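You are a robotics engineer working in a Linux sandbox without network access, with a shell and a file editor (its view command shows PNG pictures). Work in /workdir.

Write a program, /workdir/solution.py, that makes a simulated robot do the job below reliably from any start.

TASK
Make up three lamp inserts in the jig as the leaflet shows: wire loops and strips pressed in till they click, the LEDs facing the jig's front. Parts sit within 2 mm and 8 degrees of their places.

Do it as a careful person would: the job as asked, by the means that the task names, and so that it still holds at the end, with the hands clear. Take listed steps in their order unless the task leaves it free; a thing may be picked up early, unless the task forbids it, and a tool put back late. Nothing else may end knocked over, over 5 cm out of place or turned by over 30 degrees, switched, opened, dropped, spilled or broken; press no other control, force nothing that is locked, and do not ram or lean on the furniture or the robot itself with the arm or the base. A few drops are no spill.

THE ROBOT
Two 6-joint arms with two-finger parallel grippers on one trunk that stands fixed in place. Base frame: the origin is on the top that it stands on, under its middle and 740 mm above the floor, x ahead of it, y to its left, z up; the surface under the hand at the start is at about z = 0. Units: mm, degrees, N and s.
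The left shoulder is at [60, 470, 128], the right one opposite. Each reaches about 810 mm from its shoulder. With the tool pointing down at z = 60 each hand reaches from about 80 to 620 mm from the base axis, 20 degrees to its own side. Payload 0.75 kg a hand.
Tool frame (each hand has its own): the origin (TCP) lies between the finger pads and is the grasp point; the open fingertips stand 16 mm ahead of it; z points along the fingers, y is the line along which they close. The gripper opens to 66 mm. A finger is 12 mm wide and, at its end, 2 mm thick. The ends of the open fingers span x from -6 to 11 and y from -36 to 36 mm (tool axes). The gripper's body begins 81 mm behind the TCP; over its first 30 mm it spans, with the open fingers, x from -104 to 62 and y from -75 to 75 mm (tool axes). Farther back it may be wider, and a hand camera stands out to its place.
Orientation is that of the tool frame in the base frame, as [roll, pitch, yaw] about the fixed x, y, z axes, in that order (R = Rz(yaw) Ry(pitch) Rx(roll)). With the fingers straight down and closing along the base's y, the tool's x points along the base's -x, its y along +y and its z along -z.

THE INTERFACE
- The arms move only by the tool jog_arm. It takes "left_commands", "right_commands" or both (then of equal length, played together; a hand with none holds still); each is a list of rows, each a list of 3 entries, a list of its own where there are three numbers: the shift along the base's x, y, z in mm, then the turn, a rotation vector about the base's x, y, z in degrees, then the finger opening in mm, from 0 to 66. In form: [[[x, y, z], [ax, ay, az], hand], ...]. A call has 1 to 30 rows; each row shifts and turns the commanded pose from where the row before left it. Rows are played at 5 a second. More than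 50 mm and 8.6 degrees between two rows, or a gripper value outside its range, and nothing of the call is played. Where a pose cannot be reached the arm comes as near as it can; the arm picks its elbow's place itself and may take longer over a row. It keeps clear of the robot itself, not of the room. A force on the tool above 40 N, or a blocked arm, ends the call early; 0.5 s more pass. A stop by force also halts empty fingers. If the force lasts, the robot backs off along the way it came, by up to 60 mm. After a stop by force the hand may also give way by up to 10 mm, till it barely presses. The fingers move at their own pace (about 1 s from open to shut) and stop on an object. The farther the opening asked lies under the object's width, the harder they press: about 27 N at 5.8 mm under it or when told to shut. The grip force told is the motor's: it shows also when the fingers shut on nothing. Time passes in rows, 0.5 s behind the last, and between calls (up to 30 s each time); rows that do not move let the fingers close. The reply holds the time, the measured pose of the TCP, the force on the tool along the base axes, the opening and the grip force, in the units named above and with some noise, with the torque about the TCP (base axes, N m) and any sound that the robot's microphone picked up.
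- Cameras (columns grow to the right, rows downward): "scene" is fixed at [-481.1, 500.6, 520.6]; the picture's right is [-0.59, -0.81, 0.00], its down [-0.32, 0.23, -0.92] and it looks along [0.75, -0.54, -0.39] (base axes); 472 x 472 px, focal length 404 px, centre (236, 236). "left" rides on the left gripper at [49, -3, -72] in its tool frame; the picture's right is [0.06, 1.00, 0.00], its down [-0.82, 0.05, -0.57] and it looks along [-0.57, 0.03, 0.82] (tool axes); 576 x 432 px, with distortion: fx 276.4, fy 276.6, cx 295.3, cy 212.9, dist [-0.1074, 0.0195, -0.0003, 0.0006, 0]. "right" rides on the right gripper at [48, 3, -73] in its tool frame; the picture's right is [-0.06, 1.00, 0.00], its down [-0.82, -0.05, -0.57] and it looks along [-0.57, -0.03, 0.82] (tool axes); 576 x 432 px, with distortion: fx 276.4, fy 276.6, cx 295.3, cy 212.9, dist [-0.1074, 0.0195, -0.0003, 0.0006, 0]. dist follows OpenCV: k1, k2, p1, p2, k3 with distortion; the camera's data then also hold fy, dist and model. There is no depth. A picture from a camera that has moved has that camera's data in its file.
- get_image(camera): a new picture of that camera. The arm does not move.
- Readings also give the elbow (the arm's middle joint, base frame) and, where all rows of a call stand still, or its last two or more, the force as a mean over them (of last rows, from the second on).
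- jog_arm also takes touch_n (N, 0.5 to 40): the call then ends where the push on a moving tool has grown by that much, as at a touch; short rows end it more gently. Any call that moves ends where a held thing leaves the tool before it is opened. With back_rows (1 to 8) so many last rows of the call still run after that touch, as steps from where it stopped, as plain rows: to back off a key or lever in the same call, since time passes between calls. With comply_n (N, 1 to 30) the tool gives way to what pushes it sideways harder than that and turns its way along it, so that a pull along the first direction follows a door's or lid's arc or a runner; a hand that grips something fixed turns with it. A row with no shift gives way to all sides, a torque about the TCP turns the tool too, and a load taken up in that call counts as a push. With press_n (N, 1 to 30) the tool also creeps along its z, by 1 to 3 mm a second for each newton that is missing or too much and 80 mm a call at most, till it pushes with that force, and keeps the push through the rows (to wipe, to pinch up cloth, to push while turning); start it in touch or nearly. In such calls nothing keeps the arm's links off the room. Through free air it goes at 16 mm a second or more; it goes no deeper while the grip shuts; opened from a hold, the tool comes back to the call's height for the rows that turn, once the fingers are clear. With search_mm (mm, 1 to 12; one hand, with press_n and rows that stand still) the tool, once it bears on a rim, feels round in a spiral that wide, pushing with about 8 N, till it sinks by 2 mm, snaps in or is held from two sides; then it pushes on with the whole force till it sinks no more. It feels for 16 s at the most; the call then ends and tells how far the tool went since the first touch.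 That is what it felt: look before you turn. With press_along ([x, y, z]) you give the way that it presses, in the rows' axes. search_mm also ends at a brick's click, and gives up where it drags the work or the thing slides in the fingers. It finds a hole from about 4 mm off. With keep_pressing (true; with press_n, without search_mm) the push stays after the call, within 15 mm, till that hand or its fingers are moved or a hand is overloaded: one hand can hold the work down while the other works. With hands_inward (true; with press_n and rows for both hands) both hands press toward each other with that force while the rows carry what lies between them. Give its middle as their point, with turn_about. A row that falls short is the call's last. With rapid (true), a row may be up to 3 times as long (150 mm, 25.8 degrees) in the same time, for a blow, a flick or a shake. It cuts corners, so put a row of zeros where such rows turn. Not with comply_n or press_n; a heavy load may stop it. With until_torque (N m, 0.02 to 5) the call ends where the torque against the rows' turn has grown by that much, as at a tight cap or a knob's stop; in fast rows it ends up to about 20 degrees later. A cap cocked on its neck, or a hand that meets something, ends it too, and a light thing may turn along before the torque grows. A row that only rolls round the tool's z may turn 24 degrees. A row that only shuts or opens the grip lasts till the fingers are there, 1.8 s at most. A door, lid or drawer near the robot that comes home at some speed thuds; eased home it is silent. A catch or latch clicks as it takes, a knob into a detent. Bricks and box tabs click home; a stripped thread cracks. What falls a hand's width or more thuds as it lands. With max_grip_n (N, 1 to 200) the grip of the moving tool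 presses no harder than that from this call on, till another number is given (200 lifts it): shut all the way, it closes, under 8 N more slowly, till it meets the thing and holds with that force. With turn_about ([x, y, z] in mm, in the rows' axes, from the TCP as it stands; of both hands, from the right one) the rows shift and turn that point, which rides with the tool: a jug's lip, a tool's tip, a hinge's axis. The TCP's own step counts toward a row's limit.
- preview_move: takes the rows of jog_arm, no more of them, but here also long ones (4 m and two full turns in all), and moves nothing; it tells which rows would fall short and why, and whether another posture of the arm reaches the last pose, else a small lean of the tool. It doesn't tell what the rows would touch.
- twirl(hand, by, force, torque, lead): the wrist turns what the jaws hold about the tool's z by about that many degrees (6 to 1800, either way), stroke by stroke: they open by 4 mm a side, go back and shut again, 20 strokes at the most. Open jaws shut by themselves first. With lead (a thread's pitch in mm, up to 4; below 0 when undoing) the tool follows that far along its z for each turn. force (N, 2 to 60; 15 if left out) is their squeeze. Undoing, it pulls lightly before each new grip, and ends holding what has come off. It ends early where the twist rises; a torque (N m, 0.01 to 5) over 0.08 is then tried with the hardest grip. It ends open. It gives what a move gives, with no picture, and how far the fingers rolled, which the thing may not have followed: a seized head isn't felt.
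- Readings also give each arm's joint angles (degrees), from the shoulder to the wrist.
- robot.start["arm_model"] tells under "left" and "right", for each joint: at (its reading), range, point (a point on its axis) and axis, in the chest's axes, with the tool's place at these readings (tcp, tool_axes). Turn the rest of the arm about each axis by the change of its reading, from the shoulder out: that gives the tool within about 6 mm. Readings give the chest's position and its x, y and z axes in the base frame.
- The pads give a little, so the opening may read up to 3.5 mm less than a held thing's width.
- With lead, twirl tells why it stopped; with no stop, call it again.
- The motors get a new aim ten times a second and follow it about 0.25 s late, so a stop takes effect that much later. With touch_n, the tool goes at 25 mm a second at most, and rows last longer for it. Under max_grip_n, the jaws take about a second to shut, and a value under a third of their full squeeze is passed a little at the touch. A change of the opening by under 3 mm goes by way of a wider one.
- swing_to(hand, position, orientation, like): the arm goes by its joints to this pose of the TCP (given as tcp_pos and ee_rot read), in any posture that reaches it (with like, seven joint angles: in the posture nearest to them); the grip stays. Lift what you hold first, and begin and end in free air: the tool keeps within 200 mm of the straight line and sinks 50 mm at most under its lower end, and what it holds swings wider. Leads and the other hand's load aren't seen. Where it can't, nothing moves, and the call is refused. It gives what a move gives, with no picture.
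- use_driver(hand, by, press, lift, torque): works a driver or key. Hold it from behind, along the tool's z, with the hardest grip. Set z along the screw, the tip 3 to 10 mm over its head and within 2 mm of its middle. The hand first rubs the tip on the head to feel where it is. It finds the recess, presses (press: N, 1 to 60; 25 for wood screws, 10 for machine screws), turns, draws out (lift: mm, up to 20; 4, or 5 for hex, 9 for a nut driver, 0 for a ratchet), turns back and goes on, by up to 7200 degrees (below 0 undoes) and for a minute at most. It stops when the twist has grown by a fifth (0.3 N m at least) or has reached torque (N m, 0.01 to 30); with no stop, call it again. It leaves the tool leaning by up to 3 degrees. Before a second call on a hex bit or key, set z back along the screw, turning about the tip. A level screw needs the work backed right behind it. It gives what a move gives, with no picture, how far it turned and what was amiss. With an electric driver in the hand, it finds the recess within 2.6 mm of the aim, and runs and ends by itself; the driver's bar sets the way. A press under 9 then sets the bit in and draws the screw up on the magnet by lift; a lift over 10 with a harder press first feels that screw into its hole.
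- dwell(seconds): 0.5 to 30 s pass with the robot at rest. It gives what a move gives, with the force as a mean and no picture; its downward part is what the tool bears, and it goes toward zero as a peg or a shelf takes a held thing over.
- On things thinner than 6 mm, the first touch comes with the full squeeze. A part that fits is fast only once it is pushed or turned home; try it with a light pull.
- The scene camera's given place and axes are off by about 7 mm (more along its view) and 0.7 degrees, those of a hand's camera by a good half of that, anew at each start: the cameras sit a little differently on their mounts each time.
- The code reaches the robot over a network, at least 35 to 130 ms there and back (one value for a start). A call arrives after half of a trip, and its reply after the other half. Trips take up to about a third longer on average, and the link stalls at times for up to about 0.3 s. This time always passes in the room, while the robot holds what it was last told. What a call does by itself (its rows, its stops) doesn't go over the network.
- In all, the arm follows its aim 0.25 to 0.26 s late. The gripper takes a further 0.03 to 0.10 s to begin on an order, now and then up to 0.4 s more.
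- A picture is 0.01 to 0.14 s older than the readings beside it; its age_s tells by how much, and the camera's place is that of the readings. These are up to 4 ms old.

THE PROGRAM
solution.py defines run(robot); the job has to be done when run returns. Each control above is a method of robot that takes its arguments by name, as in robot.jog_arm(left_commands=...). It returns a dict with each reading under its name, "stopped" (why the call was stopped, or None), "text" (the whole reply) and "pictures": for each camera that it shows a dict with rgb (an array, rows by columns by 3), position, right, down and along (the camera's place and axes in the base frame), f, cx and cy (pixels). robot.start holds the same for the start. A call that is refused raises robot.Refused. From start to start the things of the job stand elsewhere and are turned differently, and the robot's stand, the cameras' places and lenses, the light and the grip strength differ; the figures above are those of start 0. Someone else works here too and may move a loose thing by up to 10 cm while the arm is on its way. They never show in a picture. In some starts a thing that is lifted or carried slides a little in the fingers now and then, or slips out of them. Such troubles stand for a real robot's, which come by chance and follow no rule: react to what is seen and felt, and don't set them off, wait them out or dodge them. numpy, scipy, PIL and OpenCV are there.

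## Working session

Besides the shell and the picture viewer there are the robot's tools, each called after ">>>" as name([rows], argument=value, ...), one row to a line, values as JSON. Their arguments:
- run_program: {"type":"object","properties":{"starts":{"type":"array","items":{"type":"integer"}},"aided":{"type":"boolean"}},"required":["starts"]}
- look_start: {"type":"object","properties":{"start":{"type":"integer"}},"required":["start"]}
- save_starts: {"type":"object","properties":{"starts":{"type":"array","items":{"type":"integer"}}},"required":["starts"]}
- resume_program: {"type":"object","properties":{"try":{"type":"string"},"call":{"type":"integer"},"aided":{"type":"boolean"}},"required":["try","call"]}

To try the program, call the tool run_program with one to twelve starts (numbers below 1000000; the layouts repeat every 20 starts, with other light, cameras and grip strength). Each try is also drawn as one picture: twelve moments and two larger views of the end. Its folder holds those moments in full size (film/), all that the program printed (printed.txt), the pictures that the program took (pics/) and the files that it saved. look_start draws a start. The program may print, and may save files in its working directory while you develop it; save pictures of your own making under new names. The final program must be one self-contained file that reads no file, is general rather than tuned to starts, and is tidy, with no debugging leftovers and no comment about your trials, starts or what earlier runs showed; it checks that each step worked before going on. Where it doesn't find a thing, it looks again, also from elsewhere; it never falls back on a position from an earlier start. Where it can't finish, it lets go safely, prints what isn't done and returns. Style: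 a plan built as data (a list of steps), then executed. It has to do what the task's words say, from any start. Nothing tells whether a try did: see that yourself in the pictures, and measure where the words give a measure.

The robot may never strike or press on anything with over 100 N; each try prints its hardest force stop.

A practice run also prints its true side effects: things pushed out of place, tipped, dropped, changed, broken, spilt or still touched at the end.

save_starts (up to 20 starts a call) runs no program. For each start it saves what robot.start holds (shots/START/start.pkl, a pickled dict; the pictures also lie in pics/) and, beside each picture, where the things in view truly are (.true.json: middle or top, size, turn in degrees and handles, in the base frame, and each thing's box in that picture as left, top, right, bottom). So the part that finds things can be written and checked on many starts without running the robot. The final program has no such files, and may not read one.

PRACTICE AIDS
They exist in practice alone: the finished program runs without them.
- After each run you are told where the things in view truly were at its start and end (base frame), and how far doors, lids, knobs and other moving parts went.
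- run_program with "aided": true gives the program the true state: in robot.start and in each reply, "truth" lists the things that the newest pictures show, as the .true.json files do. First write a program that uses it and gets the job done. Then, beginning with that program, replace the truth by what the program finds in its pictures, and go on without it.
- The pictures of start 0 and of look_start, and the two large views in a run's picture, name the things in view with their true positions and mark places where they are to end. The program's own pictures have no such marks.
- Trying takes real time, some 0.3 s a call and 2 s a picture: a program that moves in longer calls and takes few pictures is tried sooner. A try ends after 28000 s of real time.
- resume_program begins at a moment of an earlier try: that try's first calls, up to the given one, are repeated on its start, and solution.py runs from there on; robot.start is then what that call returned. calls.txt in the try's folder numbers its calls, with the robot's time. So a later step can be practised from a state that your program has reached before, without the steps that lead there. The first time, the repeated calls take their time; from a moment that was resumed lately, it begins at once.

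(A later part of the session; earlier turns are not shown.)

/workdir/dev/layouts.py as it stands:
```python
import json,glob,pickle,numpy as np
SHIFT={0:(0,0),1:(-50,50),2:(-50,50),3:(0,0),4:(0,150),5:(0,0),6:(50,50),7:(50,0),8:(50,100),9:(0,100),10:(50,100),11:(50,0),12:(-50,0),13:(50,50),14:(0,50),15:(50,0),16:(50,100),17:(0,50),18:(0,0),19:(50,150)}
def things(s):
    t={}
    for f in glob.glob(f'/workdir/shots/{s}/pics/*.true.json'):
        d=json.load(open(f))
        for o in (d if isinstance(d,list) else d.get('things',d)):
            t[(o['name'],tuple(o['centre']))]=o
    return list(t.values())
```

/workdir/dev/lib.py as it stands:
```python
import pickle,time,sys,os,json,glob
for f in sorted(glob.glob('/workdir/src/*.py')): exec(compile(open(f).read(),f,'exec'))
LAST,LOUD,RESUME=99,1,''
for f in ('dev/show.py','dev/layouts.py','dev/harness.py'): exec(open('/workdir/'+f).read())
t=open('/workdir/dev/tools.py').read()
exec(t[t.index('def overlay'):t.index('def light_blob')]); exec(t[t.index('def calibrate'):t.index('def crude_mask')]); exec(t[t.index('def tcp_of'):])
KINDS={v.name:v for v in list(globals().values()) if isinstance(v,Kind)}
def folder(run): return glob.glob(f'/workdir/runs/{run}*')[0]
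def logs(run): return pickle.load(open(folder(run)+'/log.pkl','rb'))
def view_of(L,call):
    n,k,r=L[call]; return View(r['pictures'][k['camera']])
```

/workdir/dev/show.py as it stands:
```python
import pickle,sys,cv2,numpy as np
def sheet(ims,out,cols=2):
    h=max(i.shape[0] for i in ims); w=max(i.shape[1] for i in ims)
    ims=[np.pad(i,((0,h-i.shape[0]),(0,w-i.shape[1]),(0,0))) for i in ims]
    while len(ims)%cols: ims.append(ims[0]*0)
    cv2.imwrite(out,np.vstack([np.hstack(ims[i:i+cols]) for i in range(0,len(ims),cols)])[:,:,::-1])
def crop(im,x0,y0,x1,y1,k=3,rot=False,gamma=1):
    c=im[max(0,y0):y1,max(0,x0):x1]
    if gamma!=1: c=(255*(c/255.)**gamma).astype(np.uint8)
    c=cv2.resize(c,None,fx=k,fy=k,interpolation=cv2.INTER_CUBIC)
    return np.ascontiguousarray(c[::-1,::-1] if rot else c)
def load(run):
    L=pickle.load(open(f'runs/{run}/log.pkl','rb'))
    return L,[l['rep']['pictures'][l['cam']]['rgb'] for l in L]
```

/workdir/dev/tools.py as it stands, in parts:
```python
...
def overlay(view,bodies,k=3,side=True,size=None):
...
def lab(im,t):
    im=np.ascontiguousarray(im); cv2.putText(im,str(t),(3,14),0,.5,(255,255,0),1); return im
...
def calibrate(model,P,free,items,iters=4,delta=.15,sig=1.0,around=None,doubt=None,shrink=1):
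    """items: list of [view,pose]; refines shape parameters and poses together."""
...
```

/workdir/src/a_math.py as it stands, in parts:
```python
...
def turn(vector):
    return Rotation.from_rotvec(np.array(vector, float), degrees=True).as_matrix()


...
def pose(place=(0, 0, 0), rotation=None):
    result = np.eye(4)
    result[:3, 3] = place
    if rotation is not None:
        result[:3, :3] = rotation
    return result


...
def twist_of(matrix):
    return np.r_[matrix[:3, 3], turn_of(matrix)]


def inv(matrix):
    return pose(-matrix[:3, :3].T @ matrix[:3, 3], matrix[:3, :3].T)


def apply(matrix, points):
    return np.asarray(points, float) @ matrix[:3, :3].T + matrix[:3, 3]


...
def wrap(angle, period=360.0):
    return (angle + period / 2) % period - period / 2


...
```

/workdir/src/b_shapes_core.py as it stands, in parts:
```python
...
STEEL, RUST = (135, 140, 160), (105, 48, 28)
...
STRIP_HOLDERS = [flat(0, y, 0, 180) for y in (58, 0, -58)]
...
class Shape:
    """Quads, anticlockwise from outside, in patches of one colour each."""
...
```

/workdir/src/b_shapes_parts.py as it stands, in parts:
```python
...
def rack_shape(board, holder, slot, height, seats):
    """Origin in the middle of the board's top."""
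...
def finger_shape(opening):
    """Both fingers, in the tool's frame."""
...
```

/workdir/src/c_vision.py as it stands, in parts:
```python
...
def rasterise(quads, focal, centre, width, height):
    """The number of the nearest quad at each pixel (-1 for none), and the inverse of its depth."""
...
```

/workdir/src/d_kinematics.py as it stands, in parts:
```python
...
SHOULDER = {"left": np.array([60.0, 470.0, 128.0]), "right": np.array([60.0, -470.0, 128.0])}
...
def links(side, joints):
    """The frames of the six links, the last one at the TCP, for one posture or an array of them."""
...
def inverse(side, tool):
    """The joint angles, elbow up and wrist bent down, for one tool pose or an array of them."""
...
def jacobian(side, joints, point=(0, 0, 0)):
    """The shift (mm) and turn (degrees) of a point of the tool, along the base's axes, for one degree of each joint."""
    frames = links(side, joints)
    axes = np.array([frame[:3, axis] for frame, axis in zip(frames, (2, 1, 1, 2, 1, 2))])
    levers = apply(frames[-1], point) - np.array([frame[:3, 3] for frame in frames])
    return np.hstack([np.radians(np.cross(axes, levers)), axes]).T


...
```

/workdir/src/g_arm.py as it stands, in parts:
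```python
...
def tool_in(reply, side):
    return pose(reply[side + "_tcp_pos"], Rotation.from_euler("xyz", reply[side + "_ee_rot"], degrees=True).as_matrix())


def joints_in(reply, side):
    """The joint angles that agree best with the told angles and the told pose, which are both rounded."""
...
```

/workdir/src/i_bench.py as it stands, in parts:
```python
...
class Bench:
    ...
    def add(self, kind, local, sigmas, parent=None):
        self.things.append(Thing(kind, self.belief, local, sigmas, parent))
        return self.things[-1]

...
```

View /workdir/start0/pics/000_scene.png

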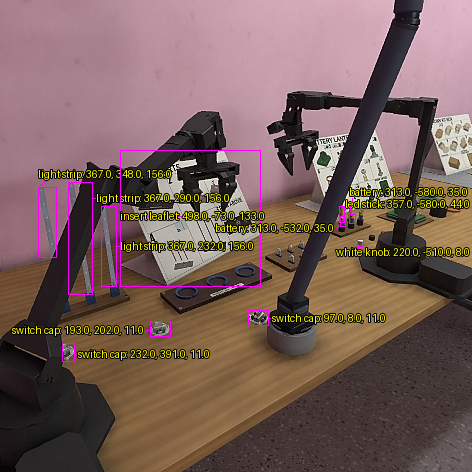

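```bash
cd /workdir && cut -c1-200 runs/012_start0/notes.txt | sed -n '175,330p' | grep -v "dq \[" ; ls runs/016_start0/pics runs/012_start0/pics | head -70; ls view
```

```text
[111]   see ring True 0.81 inn [-0.08 -0.01 -0.36  0.04  0.03 -0.09] prior [0.43 0.36 0.53 0.25 0.21 0.31] noise [0.51 0.18 0.49 0.57 0.75 0.56]
[111]     step [ 0.74  0.1  -0.82  0.47  0.23  0.28]
[112]     step [-0.57 -0.11 -0.75  0.65  0.68  0.17]
[113]     step [-0.3  -0.67 -0.27  0.64  0.54 -0.22]
[114]    settled [ 0.28 -0.1   0.05  0.81  0.37 -0.21] 5
[115] entered [ 0.19 -0.56 -3.83  0.63  0.37 -0.13] [] [-0.5, 1.6, 2.4]
[116] down [-0.17 -0.4  -1.16  0.52  0.51  0.04] [] [0.4, -2.2, 3.0]
[117] down [-0.54  0.04  0.02  0.56  0.64  0.08] [] [0.0, -0.4, 7.4]
[118]   see cap True 0.64 inn [ 0.85  0.02  0.51  0.06  0.11 -0.14] prior [0.17 0.09 0.18 0.29 0.34 0.26] noise [0.46 0.18 0.39 0.54 0.72 0.49]
[118]   see ring True 0.70 inn [ 0.04  0.   -0.38 -0.03 -0.01 -0.16] prior [0.41 0.4  0.54 0.23 0.2  0.28] noise [0.5  0.18 0.44 0.63 0.58 0.57]
[119] press 3 [-0.57  0.13  0.01  0.77  0.6   0.02] [] [0.9, -3.8, 11.7]
[120] eased [-0.29 -0.11 -0.08  0.68  0.63  0.04] [] [-1.3, 3.5, -1.1]
[121]   see cap True 0.65 inn [ 0.63 -0.01  0.45 -0.22 -0.2  -0.14] prior [0.16 0.08 0.16 0.25 0.31 0.23] noise [0.46 0.17 0.38 0.53 0.7  0.49]
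[121]   see ring True 0.77 inn [-0.15  0.04 -0.13 -0.1   0.07 -0.28] prior [0.39 0.34 0.41 0.22 0.19 0.25] noise [0.49 0.18 0.43 0.61 0.56 0.55]
[124]   see ring True 0.73 inn [ 0.1   0.06 -0.21 -0.13  0.06 -0.26] prior [0.56 0.55 0.62 0.23 0.2  0.24] noise [0.65 0.19 0.63 0.58 0.61 0.67]
[124]   see cap True 0.70 inn [ 0.61 -0.14  0.53  0.34  0.38 -0.06] prior [0.53 0.44 0.6  1.02 1.02 2.01] noise [0.6  0.19 0.58 0.55 0.67 0.54]
[124] seated [ 0.13 -0.1   0.08  0.27  0.32 -0.06]
[124] == 4 fit_loop (2, -1) wall 234
[124] chosen loop 0.00 right [ 229.84 -321.43   11.97] 15 1.90 [ 0.    0.62 33.8 ]
[127]   see loop True 0.84 inn [-4.4   3.54 -5.45 -0.54  3.37 -0.87] prior [2.22 2.15 2.29 1.52 3.02 2.05] noise [0.83 3.61 8.24 7.21 2.26 2.3 ]
[127]     step [  5.74  -2.37 -49.44  -2.15   0.04  -0.06]
[128]     step [ 5.76  2.44  0.4   1.37 -2.44 -0.5 ]
[129]    settled [-0.07  1.04  1.03  1.   -0.92 -0.55] 3
[130]   see loop True 0.84 inn [-0.85  1.06 -1.01  0.56  0.32 -0.36] prior [0.97 0.95 1.08 1.46 1.71 1.5 ] noise [0.46 1.8  3.53 5.45 1.46 1.83]
[130]     step [  2.69  -0.09 -12.42   0.7   -0.6   -0.71]
[131]     step [ 1.26  0.72  0.99  0.71 -0.08 -0.31]
[132]    settled [ 0.12 -0.46  0.25  0.2   0.27  0.08] 3
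[133] shut 1.40 27.20 [-0.41 -0.05  0.23  0.27 -0.19  0.09] [-0.26  0.39  0.51  0.28 -0.14  0.21]
[136]   see loop True 0.80 inn [ 0.02  0.39  0.13 -0.04 -0.09 -0.04] prior [0.19 0.66 0.69 1.5  1.   1.01] noise [ 5.43  8.17 13.65  9.92  2.19 40.89]
[136]   see cap True 0.67 inn [-1.12  1.07  0.53 -0.21 -0.43  0.14] prior [2.55 1.67 3.83 0.68 0.64 0.7 ] noise [0.2  0.42 0.71 0.58 0.54 0.55]
[136]     step [  0.42  -0.89 -18.34  -1.53   0.76  -0.09]
[137]    settled [-0.28 -0.9  -0.76  0.03  0.77 -0.38] 7
[138]   see loop True 0.76 inn [ 0.06  0.26  0.13 -0.18 -0.13 -0.19] prior [0.17 0.5  0.62 1.43 0.88 0.95] noise [ 4.43  8.02 13.84  9.61  2.35 33.19]
[138]   see cap True 0.64 inn [-0.09 -0.01 -0.39 -0.08 -0.14  0.09] prior [0.48 0.5  0.96 0.41 0.41 0.43] noise [0.19 0.4  0.61 0.58 0.51 0.53]
[138]     step [-0.47 -1.6  -5.53 -0.42  0.99 -0.32]
[139]     step [ 1.23  0.43  1.09  0.6   0.42 -0.32]
[140]     step [-0.34 -1.55  0.89  0.12  0.67  0.03]
[141]     step [-0.14  1.63  1.29  0.89  0.62  0.02]
[142]     step [-0.64  0.65  1.01  0.74  0.77  0.  ]
[143]     step [-0.26 -2.33  0.62  0.03  0.66  0.1 ]
[144]    settled [ 0.06 -0.07  0.98  0.59  0.63  0.01] 2
[145]   see loop True 0.76 inn [-0.01  0.08  0.11 -0.18  0.18 -0.08] prior [0.16 0.47 0.61 1.39 0.81 0.93] noise [ 6.12  9.51 15.95 12.73  2.78 45.96]
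[145]   see cap True 0.65 inn [ 0.16 -0.09  0.14 -0.28 -0.04  0.1 ] prior [0.42 0.43 0.74 0.34 0.32 0.34] noise [0.18 0.4  0.59 0.58 0.5  0.52]
[145]     step [-0.07  0.    1.1   0.66  0.67  0.05]
[146]     step [-0.08 -0.33  1.22  0.59  0.69  0.05]
[147]     step [ 0.02 -0.23  1.31  0.62  0.68  0.05]
[148]     step [ 0.02 -0.22  1.41  0.62  0.68  0.05]
[149]     step [ 0.13 -0.22  1.5   0.64  0.69  0.03]
[150]     step [ 0.13 -0.21  1.6   0.64  0.69  0.03]
[151]     step [ 0.13 -0.42  1.5   0.61  0.7   0.03]
[152]     step [ 0.23 -0.41  1.6   0.62  0.7   0.02]
[153]    settled [ 0.68 -0.62  1.62  0.58  0.63 -0.07] 0
[154] entered [ 0.03 -1.09 -3.72  0.4   0.82 -0.08] [] [1.4, 1.8, 2.3]
[155] down [ 0.03 -2.17 -0.48  0.26  0.78 -0.11] [] [0.1, 1.1, 3.2]
[156]   see loop True 0.72 inn [ 0.02  0.05  0.08  0.12  0.12 -0.06] prior [0.15 0.46 0.6  1.37 0.76 0.91] noise [ 7.31  9.73 16.47 17.82  2.92 53.78]
[156]   see cap True 0.62 inn [ 0.01 -0.16 -0.38 -0.13 -0.03  0.17] prior [0.42 0.39 0.65 0.3  0.27 0.29] noise [0.18 0.38 0.55 0.57 0.5  0.52]
[157] press 3 [ 0.34 -0.64  2.63  0.68  0.66 -0.05] [] [-0.8, -0.5, 2.7]
[158] press 6 [ 0.37 -0.64  2.89  0.82  0.72 -0.14] [] [-2.5, -7.0, 6.0]
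[159] press 9 [ 0.38 -0.92  2.89  0.83  0.7  -0.07] [] [2.8, 7.7, 12.0]
[160] press 12 [ 0.36 -0.77  3.04  0.91  0.98 -0.21] [] [-1.0, 0.0, 11.5]
[161] press 15 [ 0.46 -0.89  3.06  0.9   0.98 -0.22] [] [2.3, 9.3, 16.8]
[162] press 18 [ 0.7  -0.94  3.12  0.98  1.17 -0.43] [] [1.2, 4.6, 16.7]
[163] press 21 [ 0.73 -0.46  3.31  1.27  1.5  -0.66] [] [-2.2, -2.3, 17.1]
[164] press 24 [ 0.74 -0.56  3.4   1.31  1.57 -0.7 ] [] [5.5, 13.5, 25.7]
[165] eased [ 0.55 -0.44  1.17  1.38  1.61 -0.59] [] [-3.3, -8.9, -2.1]
[166]   see loop True 0.61 inn [ 0.11 -0.19  0.1   0.13  0.17 -0.22] prior [0.15 0.45 0.6  1.36 0.73 0.9 ] noise [ 7.72 10.51 18.49 17.34  3.36 55.07]
[166]   see cap True 0.64 inn [0.69 0.46 0.77 0.26 0.92 0.92] prior [0.5  0.41 0.62 0.27 0.25 0.26] noise [0.18 0.37 0.54 0.57 0.52 0.53]
[169]   see cap True 0.66 inn [-0.43  0.71  0.8  -0.05 -0.07  0.86] prior [0.46 0.49 0.83 0.26 0.23 0.23] noise [0.2  0.49 0.8  0.71 0.61 0.62]
[169]   see loop True 0.88 inn [-0.07 -0.11 -0.02 -0.23  0.45  0.23] prior [0.44 0.49 0.68 1.02 1.02 2.01] noise [0.53 2.6  5.67 4.84 1.49 1.81]
[169] seated [-0.02 -0.01  0.01  0.    0.13  0.18]
[169] == 5 fit_loop (2, 1) wall 336
[169] chosen loop 0.00 right [ 229.56 -276.83   11.97] 15 1.90 [ 0.    0.62 33.8 ]
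[172]   see loop True 0.82 inn [ 1.65 -0.06  0.55  0.06  3.11 -0.69] prior [1.92 1.48 1.89 1.53 3.03 2.07] noise [ 0.89  4.58 12.16  9.17  2.34  2.75]
[172]     step [  7.82  -3.71 -49.27  -4.53   0.4   -0.54]
[173]     step [ 5.64  4.54 -0.33  0.44 -1.58 -0.54]
[174]    settled [ 0.06  1.12  0.46 -0.56 -0.39 -0.34] 3
[175]   see loop True 0.85 inn [-1.05  0.66 -0.65  0.46  0.43 -0.21] prior [0.89 0.82 1.18 1.46 1.69 1.59] noise [0.49 2.23 3.64 5.88 1.55 1.81]
[175]     step [  3.16  -0.32 -12.82  -0.93  -0.24  -0.46]
[176]     step [ 0.07  0.89  0.28  0.77 -0.28  0.06]
[177]     step [-0.13  1.1   1.24  0.91 -0.28  0.05]
[178]     step [-0.44  1.12  0.97  0.84 -0.18  0.39]
[179]    settled [ 0.53  0.44  0.11  0.48 -0.34  0.67] 1
[180] shut 1.40 27.10 [ 0.6  -0.63  0.14 -0.37 -0.49  0.65] [-0.14 -0.25 -0.13 -0.23 -0.3   0.59]
[183]   see loop True 0.79 inn [ 0.04  0.5  -0.12  0.05  0.08 -0.17] prior [0.18 0.65 0.68 1.5  1.   1.01] noise [ 4.23  7.29 12.13  8.32  2.11 30.94]
[183]   see cap True 0.65 inn [ 0.34  0.75  0.23 -0.18  0.2   0.75] prior [1.53 1.51 2.96 0.42 0.31 0.4 ] noise [0.21 0.42 0.71 0.63 0.58 0.59]
[183]     step [ -1.83  -1.13 -17.18  -1.96   0.53   0.13]
[184]     step [-0.95 -1.49 -2.34 -0.87 -0.06  0.04]
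[185]    settled [-0.8  -0.02  0.44 -0.31 -0.08 -0.06] 6
[186]   see loop True 0.82 inn [-0.09  0.27  0.08  1.12  0.74  0.09] prior [0.16 0.49 0.62 1.42 0.88 0.95] noise [ 3.68  7.5  13.02  7.41  2.1  27.19]
[186]   see cap True 0.64 inn [-0.04 -0.26 -0.17 -0.2  -0.01  0.58] prior [0.43 0.48 0.92 0.24 0.24 0.33] noise [0.2  0.41 0.62 0.63 0.56 0.56]
[186]     step [-1.07 -0.62 -4.11 -0.54  0.16  0.06]
[187]    settled [ 0.07  0.    0.12 -0.16 -0.19  0.07] 7
[188]   see loop True 0.76 inn [-0.02  0.21  0.11  0.83  0.3  -0.01] prior [0.15 0.46 0.6  1.32 0.81 0.92] noise [ 5.94  8.46 14.38  8.24  2.51 44.32]
[188]   see cap True 0.62 inn [-0.34 -0.91  1.33 -0.39 -0.03  0.34] prior [0.4  0.38 0.67 0.22 0.22 0.28] noise [0.2  0.4  0.59 0.62 0.55 0.57]
[188]     step [ 0.33  0.62  1.43  0.11 -0.22  0.12]
[189]    settled [ 0.3  -0.18  0.84  0.14 -0.22  0.06] 7
[190] entered [ 0.11 -2.18 -2.82 -0.24 -0.18  0.03] [] [-2.2, -5.8, 0.7]
[191] down [ 0.74 -2.16  1.32 -0.4  -0.17 -0.34] [] [0.3, 2.1, 2.3]
[192]   see loop True 0.80 inn [ 0.11  0.14  0.03 -0.07 -0.24 -0.29] prior [0.15 0.45 0.6  1.28 0.76 0.9 ] noise [ 5.81  7.   12.26 10.4   2.62 41.77]
[192]   see cap True 0.56 inn [ 0.49  0.06 -1.08  0.03 -0.01 -0.87] prior [0.42 0.39 0.66 0.21 0.21 0.26] noise [0.19 0.4  0.56 0.68 0.56 0.61]
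[193] press 3 [ 0.05 -1.51  2.99 -0.3  -0.28 -0.37] [] [1.4, 3.5, 5.8]
[194] press 6 [-0.04 -1.12  3.15 -0.18 -0.17 -0.54] [] [-0.1, 0.4, 7.1]
[195] press 9 [-0.04 -0.92  3.19 -0.02  0.06 -0.7 ] [] [-2.4, -4.5, 8.2]
[196] press 12 [-0.02 -0.93  3.26  0.11  0.11 -0.78] [] [1.3, 3.2, 14.3]
[197] press 15 [-0.13 -0.41  3.39  0.31  0.36 -0.95] [] [-1.3, -0.9, 13.6]
[198] press 18 [-0.09 -0.54  3.58  0.44  0.37 -1.  ] [] [1.8, 9.2, 19.5]
[199] press 21 [-0.17 -0.48  3.67  0.4   0.53 -1.05] [] [2.0, 9.7, 23.2]
[200] press 24 [-0.26 -0.39  3.9   0.55  0.89 -1.2 ] [] [1.6, 7.8, 23.6]
[201] eased [-0.45  0.03  3.18  0.61  0.99 -1.34] [] [-1.1, -1.5, 0.4]
[202]   see loop True 0.80 inn [ 0.12  0.11  0.03 -0.27 -0.07 -0.27] prior [0.14 0.44 0.6  1.26 0.72 0.89] noise [ 6.57  8.72 14.45 20.33  3.27 47.37]
[202]   see cap True 0.58 inn [-0.17  0.73 -0.62 -0.6   0.08 -0.76] prior [0.49 0.4  0.61 0.21 0.2  0.24] noise [0.2  0.4  0.58 0.71 0.6  0.62]
[205]   see cap True 0.67 inn [ 0.14 -0.04  0.42 -0.28 -0.04 -0.55] prior [0.45 0.49 0.82 0.21 0.19 0.23] noise [0.22 0.47 0.79 0.7  0.63 0.67]
[205]   see loop True 0.82 inn [ 0.06 -0.09  0.06  0.05 -0.14  1.79] prior [0.44 0.48 0.68 1.02 1.02 2.01] noise [0.49 2.61 5.07 4.33 1.69 1.79]
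[205] seated [-0.02 -0.03  0.03  0.05 -0.    1.01]
runs/012_start0/pics:
000_left.json
000_left.png
000_right.json
000_right.png
000_scene.json
000_scene.png
008_left.json
008_left.png
010_left.json
010_left.png
013_left.json
013_left.png
016_right.json
016_right.png
018_right.json
018_right.png
021_right.json
021_right.png
025_left.json
025_left.png
030_left.json
030_left.png
038_left.json
038_left.png
040_left.json
040_left.png
050_left.json
050_left.png
064_left.json
064_left.png
067_left.json
067_left.png
071_left.json
071_left.png
075_left.json
075_left.png
078_left.json
078_left.png
087_left.json
087_left.png
090_left.json
090_left.png
095_left.json
095_left.png
099_left.json
099_left.png
103_left.json
103_left.png
106_left.json
106_left.png
110_left.json
110_left.png
113_left.json
113_left.png
120_left.json
120_left.png
123_left.json
123_left.png
133_left.json
133_left.png
140_left.json
140_left.png
144_left.json
144_left.png
147_left.json
147_left.png
151_right.json
151_right.png
154_right.json
a.png
b.png
s0.png
s1.png
s2.png
scenes0.png
scenes1.png
```

```bash
cd /workdir && ls runs/016_start0/pics; cat runs/016_start0/calls.txt | cut -c1-120 | tail -20; cat dev/e10.py; cat > /tmp/v.py <<'E'
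exec(open('/workdir/dev/lib.py').read())
L,M=logs('016')
ims=[lab(L[c][2]['pictures'][L[c][1]['camera']]['rgb'].copy(),c) for c in sorted(L) if L[c][0]=='get_image']
sheet(ims,'/workdir/view/a.png',2)
E
python3 /tmp/v.py
```

```text
022_right.json
022_right.png
025_left.json
025_left.png
027_left.json
027_left.png
034_left.json
034_left.png
036_left.json
036_left.png
8 17.2 s get_image
9 20.0 s jog_arm
10 20.1 s get_image
11 22.9 s jog_arm
12 23.1 s get_image
13 24.8 s jog_arm
14 25.0 s get_image
15 30.0 s jog_arm
16 30.2 s get_image
17 36.8 s jog_arm
18 36.9 s get_image
19 38.6 s jog_arm
20 38.7 s get_image
21 40.4 s jog_arm
22 44.6 s jog_arm
23 46.9 s jog_arm
24 51.4 s jog_arm
25 51.7 s get_image
26 53.1 s jog_arm
27 53.3 s get_image

def experiment(bench):
    l=bench.arms['left']; rack=bench.all(STRIP_RACK)[0]; st=bench.all(STRIP)[0]
    for yaw,lean,h,back in ((0,-65,60,45),(0,-80,150,25),(0,-80,250,25),(-40,-65,60,40),(90,60,55,35),(90,60,55,0)):
        T=backed(st.at@Grasp(yaw,lean,Z*h,0,0).tool,back)
        if yaw==90: l.opening=16
        try: bench.travel(l,T)
        except Trouble as e: print(yaw,lean,e); continue
        bench.look(l,rack)
PLAN=[PLAN[0],(experiment,)]
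```

View /workdir/view/a.png

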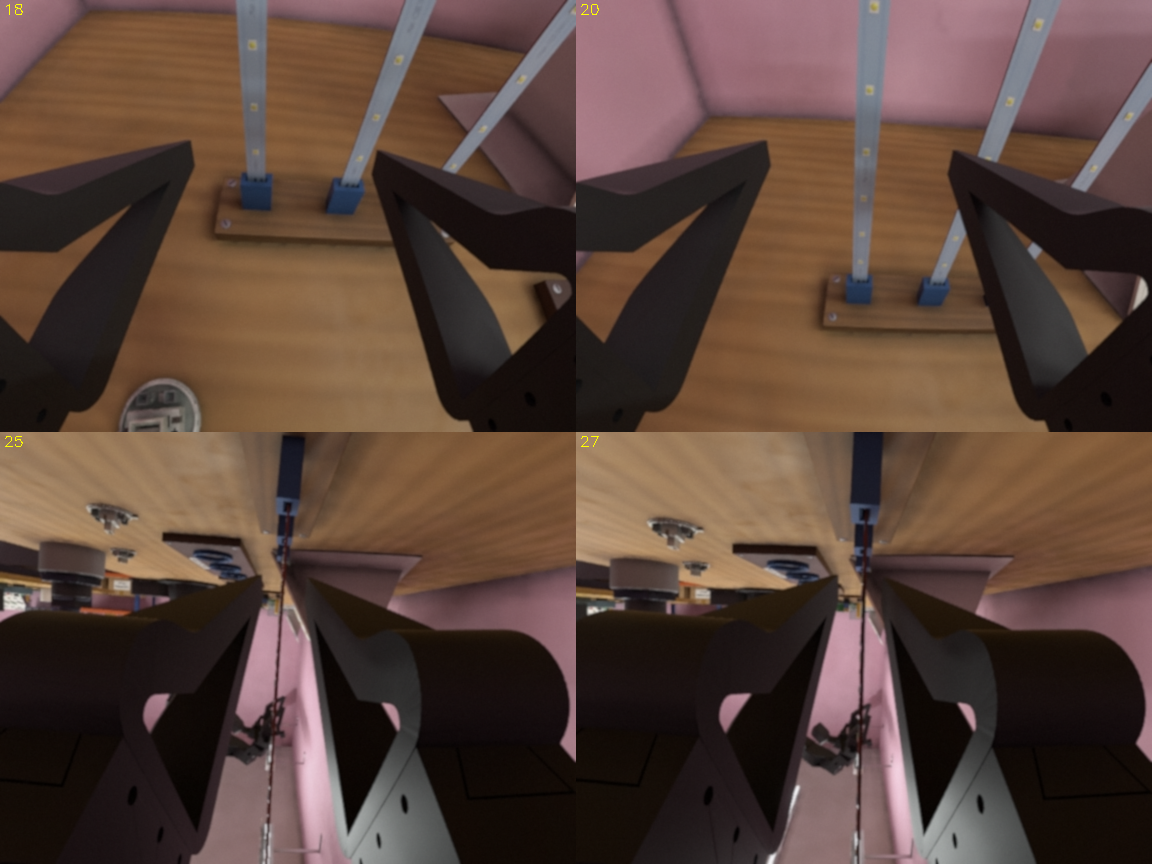

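```bash
cd /workdir && cat dev/e7.py dev/e8.py dev/e9.py; cut -c1-170 runs/015_start0/notes.txt | tail -60
```

```text
def experiment(bench):
    arms=list(bench.arms.values()); l,rt=arms
    for a in arms: a.swing(a.read)
    for a in arms: bench.rise(a)
    bench.unknown=[]
    T=pose((269,-90,130),turn(Z*-70)@turn(Y*-10)@DOWN)
    l.glide(T,.5)
    out=[]; E=np.eye(6)
    def note(tag): out.append((tag,l.aim,l.read,l.reply['left_ft_force'],l.reply['left_moment'],l.reply['time_s']))
    def sw(tag,d): l.swing(l.aim+d); note(tag)
    note('start')
    for i in range(3): sw('same',0*E[0])
    for i in range(2): l.take(REC.dwell(seconds=3)); note('dwell')
    for s in (-1,1):
        for i in range(12): sw('q3',.2*s*E[2])
    for i in range(6): sw('q3 alt',1.3*E[2]*(-1)**(i+1))
    for i in range(6): sw('q2 alt',1.3*E[1]*(-1)**(i+1))
    for s in (-1,1):
        for i in range(8): sw('q5',.15*s*E[4])
    for i in range(6): sw('q5 alt',.6*E[4]*(-1)**(i+1))
    pickle.dump(out,open('out.pkl','wb'))
PLAN=[(experiment,)]

def experiment(bench):
    arms=list(bench.arms.values()); l,rt=arms
    for a in arms: a.swing(a.read)
    for a in arms: bench.rise(a)
    bench.unknown=[]
    T=pose((269,-90,130),turn(Z*-70)@turn(Y*-10)@DOWN)
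    l.glide(T,.5)
    out=[]; E=np.eye(6)
    def note(tag): out.append((tag,l.aim,l.read,l.reply['left_ft_force'],l.reply['left_moment'],l.reply['time_s']))
    def sw(tag,d,w=.7): l.send([l.aim+d+w*E[5],l.aim+d]); note(tag)
    note('start')
    for i in range(4): sw('same',0*E[0],1.3)
    for s in (-1,1):
        for i in range(12): sw('q3',.2*s*E[2])
    for i in range(4): sw('q3 alt',1.3*E[2]*(-1)**(i+1))
    for i in range(4): sw('q2 alt',1.6*E[1]*(-1)**(i+1))
    for s in (-1,1):
        for i in range(8): sw('q5',.15*s*E[4])
    pickle.dump(out,open('out.pkl','wb'))
PLAN=[(experiment,)]

def experiment(bench):
    arms=list(bench.arms.values()); l,rt=arms
    for a in arms: a.swing(a.read)
    for a in arms: bench.rise(a)
    bench.unknown=[]
    l.glide(pose((269,-90,130),turn(Z*-70)@turn(Y*-10)@DOWN),.5)
    rt.glide(pose((150,-280,350),turn(Z*60)@DOWN),.5)
    out=[]; E=np.eye(6)
    def note(tag,r): out.append((tag,joints_in(r,'left'),r['left_ft_force'],r['time_s']))
    def go(tag,rows,**k): note(tag,REC.jog_arm(left_commands=[[list(map(float,p)),list(map(float,w)),66.] for p,w in rows],**k))
    O=np.zeros(3)
    def suite():
        z=l.at[:3,2]
        for i in range(16): go('wiggle',[(O,z*.8),(O,-z*.8)])
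        for i in range(3): go('zero',[(O,O)]*2)
        for i in range(5): go('wiggle6',[(O,z*1.3),(O,-z*1.3)]*4)
        for i in range(10): go('updown',[(Z*6,O),(-Z*6,O)])
        for i in range(6): go('updown40',[(Z*20,O),(-Z*20,O)])
    suite()
    l.take(REC.dwell(seconds=.5)); l.glide(pose((269,-90,130),turn(Z*-70)@turn(Y*-28)@DOWN),.5)
    suite()
    pickle.dump(out,open('out.pkl','wb'))
PLAN=[(experiment,)]
[0] == 0 experiment () wall 0
```

```bash
cd /workdir && cat > /tmp/v.py <<'E'
exec(open('/workdir/dev/lib.py').read())
L,M=logs('016')
im=lambda c:L[c][2]['pictures'][L[c][1]['camera']]['rgb']
a=crop(im(18),205,0,380,245,4,gamma=.8); b=crop(im(27),245,0,335,245,4,gamma=.7)
cv2.imwrite('/workdir/view/a.png',np.hstack([a,b])[:,:,::-1])
for m in M: print(m[0],m[1],m[4],m[5],twist_of(inv(m[2])@m[3]))
print([o for o in things(0) if 'strip' in o['name']])
E
python3 /tmp/v.py; grep -n "def strip\|def rack" -A12 dev/models.py | head -60
```

```text
18 strip rack 0.6012981534004211 True [-1.27  7.57 -5.31  0.53  0.15  0.28]
20 strip rack 0.5865359902381897 True [-0.63 -1.12 -1.33 -0.02 -0.16 -0.24]
25 strip rack 0.653833270072937 True [ 3.17 10.63  3.04  0.9  -0.7   0.96]
27 strip rack 0.7013685703277588 True [ 0.25  6.56  1.77  0.82 -0.06  0.01]
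[{'name': 'light strip', 'centre': [367.0, 348.0, 156.0], 'size': [2.0, 10.0, 288.0], 'yaw': 180.0, 'tilt': 1, 'foot_top_z': [12.0, 300.0], 'box': [574, 183, 602, 203]}, {'name': 'light strip', 'centre': [367.0, 290.0, 156.0], 'size': [2.0, 10.0, 288.0], 'yaw': 180.0, 'tilt': 1, 'foot_top_z': [12.0, 300.0], 'box': [534, 181, 574, 207]}, {'name': 'light strip', 'centre': [367.0, 232.0, 156.0], 'size': [2.0, 10.0, 288.0], 'yaw': 180.0, 'tilt': 1, 'foot_top_z': [12.0, 300.0], 'box': [489, 179, 513, 193]}]
```

View /workdir/view/a.png

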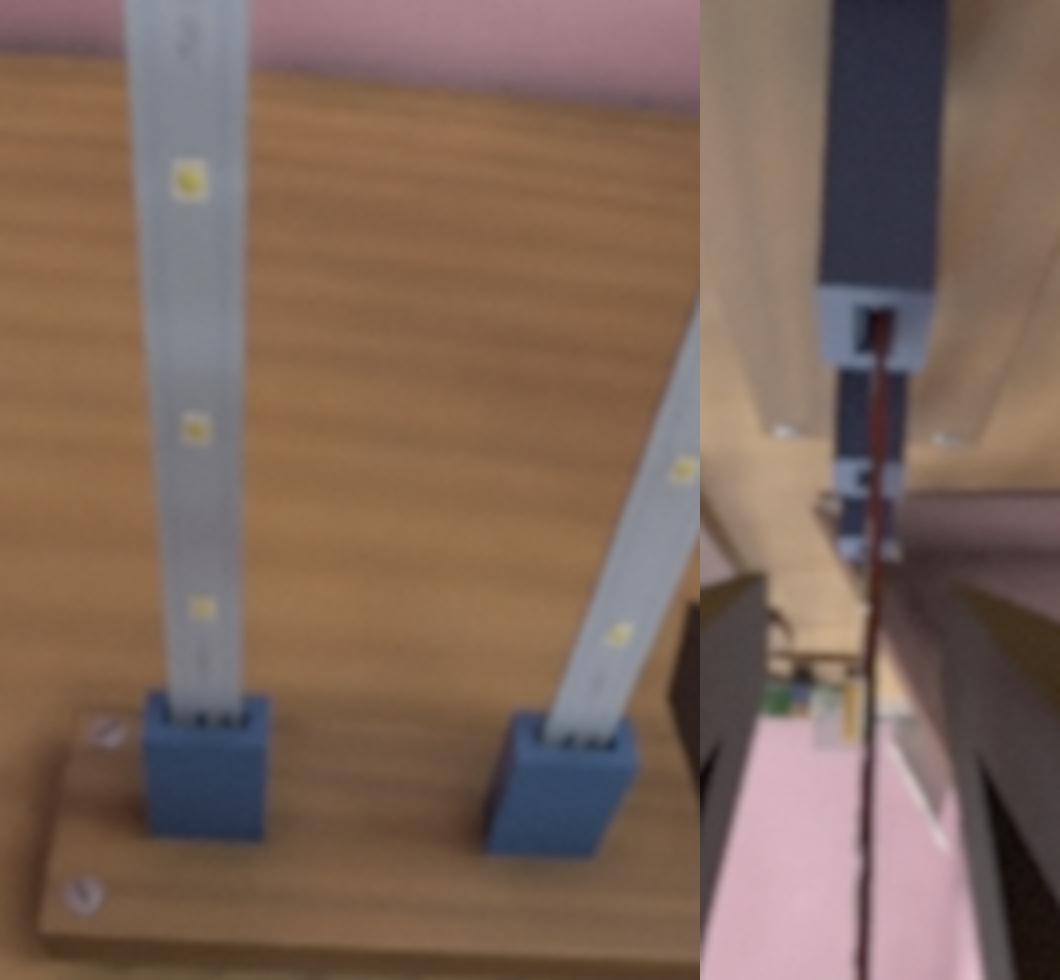

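```bash
cd /workdir && cat > /tmp/v.py <<'E'
exec(open('/workdir/dev/lib.py').read())
L,M=logs('016')
def strip(P):
    s=Shape()
    zs=np.linspace(0,288,13)
    x0,x1,w=-P['t']/2,P['t']/2,P['w']
    col=lambda x,y:np.stack([0*zs+x,0*zs+y,zs],1)
    s.strip(col(x1,w),col(x1,-w),STEEL,3).strip(col(x0,w),col(x1,w),RUST,3).strip(col(x0,-w),col(x0,w),RUST,3).strip(col(x1,-w),col(x0,-w),RUST,3)
    leds=[[ (x1+.3,-P['ly'],z-P['lz']),(x1+.3,P['ly'],z-P['lz']),(x1+.3,P['ly'],z+P['lz']),(x1+.3,-P['ly'],z+P['lz'])] for z in P['l0']+P['lp']*np.arange(8)]
    return s.add(leds,(185,180,130))
def model(P):
    s=rack_shape((P['bx'],P['by']),(P['hx'],P['hy']),(P['sx'],P['sy']),P['h'],STRIP_HOLDERS)
    return s
P=dict(bx=24,by=84,hx=4.4,hy=9.5,sx=1.6,sy=6.5,h=28.2,t=1,w=5,ly=1.6,lz=1.6,l0=55,lp=30)
items=[]
for m in M:
    v=view_of(L,m[0]); quads=apply(inv(m[7]),finger_shape(m[8]).quads)
    v.usable&=cv2.dilate((rasterise(quads,v.f,v.centre,*v.size)[0]>=0).astype(np.uint8),np.ones((3,3),np.uint8))==0
    items.append([v,m[3],[(strip(P),m[3]@s) for s in STRIP_HOLDERS]])
for r in range(2):
    P=calibrate(model,P,['bx','by','hx','hy','sx','sy','h'],items,iters=4,sig=3)
    for it in items: it[2]=[(strip(P),it[1]@s) for s in STRIP_HOLDERS]
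pickle.dump((P,[(it[1]) for it in items]),open('/tmp/rack.pkl','wb'))
sheet([overlay(v,[(model(P),at),*ar],size=330) for v,at,ar in items],'/workdir/view/a.png',2)
for m,it in zip(M,items): print(twist_of(inv(m[2])@it[1]))
E
OMP_NUM_THREADS=1 python3 /tmp/v.py
```

```text
0 0.639 [0.61 0.61 0.68 0.65]
1 0.651 [0.63 0.63 0.69 0.66]
2 0.658 [0.63 0.63 0.69 0.67]
3 0.66 [0.64 0.64 0.7  0.67]
{'bx': 23.92, 'by': 84.55, 'hx': 4.58, 'hy': 9.85, 'sx': 1.61, 'sy': 6.4, 'h': 28.97, 't': 1, 'w': 5, 'ly': 1.6, 'lz': 1.6, 'l0': 55, 'lp': 30}
sd {'bx': 0.07, 'by': 0.31, 'hx': 0.04, 'hy': 0.05, 'sx': 0.05, 'sy': 0.18, 'h': 0.1}
0 0.653 [0.64 0.64 0.67 0.67]
1 0.653 [0.64 0.64 0.66 0.67]
2 0.653 [0.64 0.64 0.66 0.67]
3 0.653 [0.65 0.64 0.66 0.67]
{'bx': 23.97, 'by': 84.78, 'hx': 4.6, 'hy': 9.84, 'sx': 1.6, 'sy': 6.45, 'h': 29.41, 't': 1, 'w': 5, 'ly': 1.6, 'lz': 1.6, 'l0': 55, 'lp': 30}
sd {'bx': 0.07, 'by': 0.31, 'hx': 0.04, 'hy': 0.05, 'sx': 0.05, 'sy': 0.16, 'h': 0.1}
[-0.74  7.37 -5.89  0.22 -1.27  0.15]
[-0.33 -1.48 -1.84 -0.61 -0.98 -0.48]
[ 2.89  8.41  1.23  0.82 -0.59  0.69]
[ 0.06  3.48 -0.14  0.58  0.11 -0.09]
```

View /workdir/view/a.png

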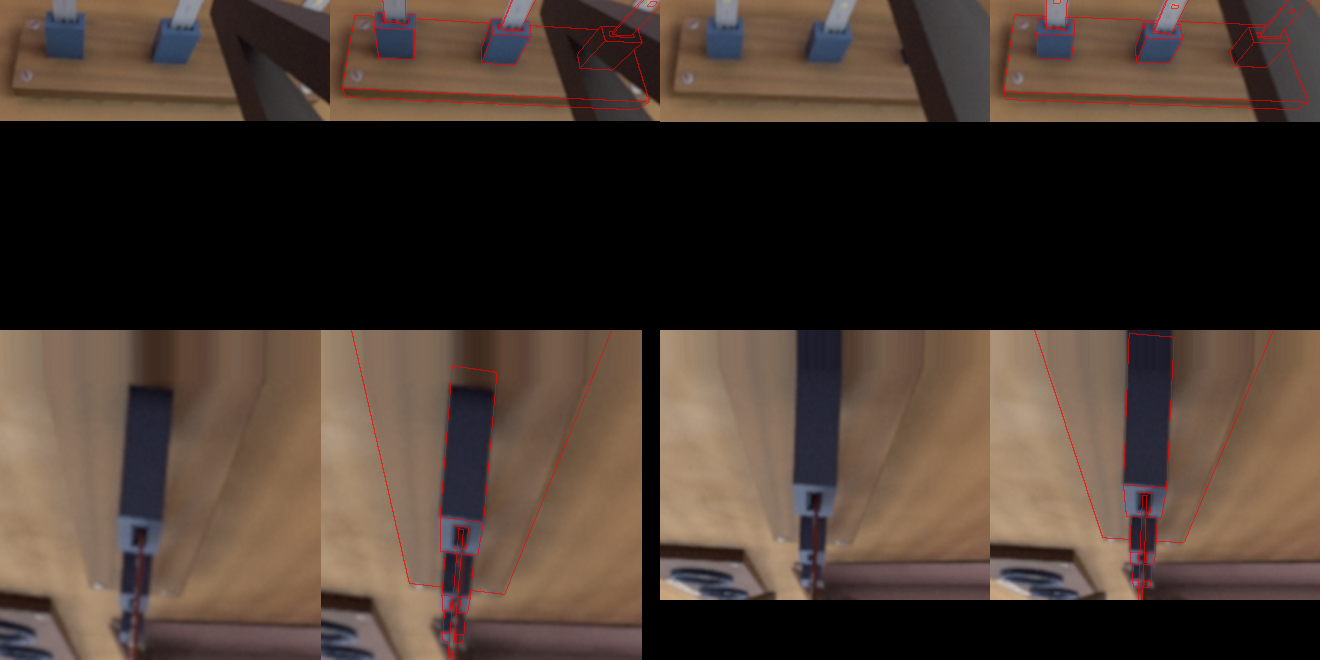

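```bash
cd /workdir && cat > /tmp/d.py <<'E'
exec(open('/workdir/dev/lib.py').read())
rows=[]
for run in sorted(glob.glob('/workdir/runs/008*')+glob.glob('/workdir/runs/012*')):
    L=pickle.load(open(run+'/log.pkl','rb'))
    if isinstance(L,tuple): L=list(L[0].values())
    cmd={s:tool_in(L[0][2],s) if L[0][0]=='start' else None for s in SHOULDER}
    for n,k,r in L:
        if n=='swing_to':
            cmd[k['hand']]=pose(k['position'],Rotation.from_euler('xyz',k['orientation'],degrees=True).as_matrix())
        if n=='jog_arm':
            for s in SHOULDER:
                if k.get(s+'_commands') and cmd[s] is not None:
                    qs=[inverse(s,cmd[s])]
                    for p,w,_ in k[s+'_commands']:
                        cmd[s]=pose(cmd[s][:3,3]+p,turn(w)@cmd[s][:3,:3]); qs.append(inverse(s,cmd[s]))
                    if r['stopped']: cmd[s]=tool_in(r,s); continue
                    if len(qs)>3:
                        d=qs[-1]-qs[-3]; q=joints_in(r,s)
                        rows.append((run[-7:],s,q,wrap(qs[-1]-q),np.sign(d)*(abs(d)>1.0)))
print(len(rows))
q=np.array([r[2] for r in rows]); lead=np.array([r[3] for r in rows]); sg=np.array([r[4] for r in rows])
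lev=np.array([jacobian(r[1],r[2])[2] for r in rows])
fr=[links(r[1],r[2]) for r in rows]
def lever(k,link,pt):
    out=[]
    for f in fr:
        ax=f[k][:3,(2,1,1,2,1,2)[k]]; out.append(np.radians(np.cross(ax,apply(f[link],pt)-f[k][:3,3]))[2])
    return np.array(out)
for j in range(6):
    m=(sg[:,j]!=0)&(abs(lead[:,j])<5)
    for name,F in (('tcp',[lev[:,j]]),('com',[lever(j,5,(0,0,-130))]),('com+x',[lever(j,5,(0,0,-130)),lever(j,5,(100,0,-130))-lever(j,5,(0,0,-130))])):
        A=np.stack([sg[:,j],sg[:,j]*abs(F[0]),np.ones(len(q)),*F],1)[m]
        c=np.linalg.lstsq(A,lead[m,j],rcond=1e-6)[0]; res=lead[m,j]-A@c
        print(j,name,m.sum(),np.round(c,3),'rms',res.std().round(2),'raw',lead[m,j].std().round(2), {k:round(res[np.array([r[0]+r[1][0]==k for r in rows])[m]].mean(),2) for k in sorted({r[0]+r[1][0] for r,mm in zip(rows,m) if mm})} if name=='com' and j in(1,2) else '')
E
OMP_NUM_THREADS=1 python3 /tmp/d.py
```

```text
107
0 tcp 51 [ 0.34  0.   -0.04  0.  ] rms 0.2 raw 0.38 
0 com 51 [ 0.34  0.   -0.04  0.  ] rms 0.2 raw 0.38 
0 com+x 51 [ 0.34  0.   -0.04  0.    0.  ] rms 0.2 raw 0.38 
1 tcp 62 [0.15 0.05 0.1  0.12] rms 0.27 raw 0.55 
1 com 62 [0.15 0.06 0.19 0.14] rms 0.24 raw 0.55 {'_start0l': np.float64(0.03), '_start0r': np.float64(0.03), '_start2l': np.float64(-0.03), '_start2r': np.float64(-0.25), '_start9l': np.float64(0.2), '_start9r': np.float64(0.09), 'start11l': np.float64(0.06), 'start11r': np.float64(0.04), 'start12l': np.float64(-0.1), 'start12r': np.float64(-0.17), 'start14l': np.float64(-0.29), 'start14r': np.float64(0.1), 'start19l': np.float64(0.24), 'start19r': np.float64(-0.1)}
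1 com+x 62 [ 0.16  0.06  0.17  0.14 -0.04] rms 0.23 raw 0.55 
2 tcp 60 [0.18 0.08 0.28 0.16] rms 0.35 raw 0.72 
2 com 60 [-0.18  0.16  1.42  0.4 ] rms 0.35 raw 0.72 {'_start0l': np.float64(-0.07), '_start0r': np.float64(-0.18), '_start2l': np.float64(0.1), '_start2r': np.float64(0.44), '_start9l': np.float64(-0.14), '_start9r': np.float64(-0.14), 'start11l': np.float64(0.12), 'start11r': np.float64(-0.33), 'start12l': np.float64(0.25), 'start12r': np.float64(0.17), 'start14l': np.float64(0.25), 'start14r': np.float64(-0.1), 'start19l': np.float64(-0.14), 'start19r': np.float64(0.33)}
2 com+x 60 [-0.2   0.16  1.38  0.39  0.  ] rms 0.35 raw 0.72 
3 tcp 9 [ 0.07  0.19 -0.17  0.19] rms 0.11 raw 0.37 
3 com 9 [ 0.07  0.54 -0.17  0.54] rms 0.11 raw 0.37 
3 com+x 9 [ 0.02  0.49 -0.14  0.49 -0.07] rms 0.11 raw 0.37 
4 tcp 69 [ 0.17  0.07 -0.09 -0.08] rms 0.23 raw 0.29 
4 com 69 [ 0.17  0.2  -0.09 -0.23] rms 0.23 raw 0.29 
4 com+x 69 [ 0.18  0.18 -0.08 -0.21 -0.01] rms 0.23 raw 0.29 
5 tcp 66 [0.43 0.   0.01 0.  ] rms 0.23 raw 0.46 
5 com 66 [ 0.43 -0.    0.01  0.  ] rms 0.23 raw 0.46 
5 com+x 66 [ 0.44 -0.    0.01  0.   -0.09] rms 0.23 raw 0.46 
```

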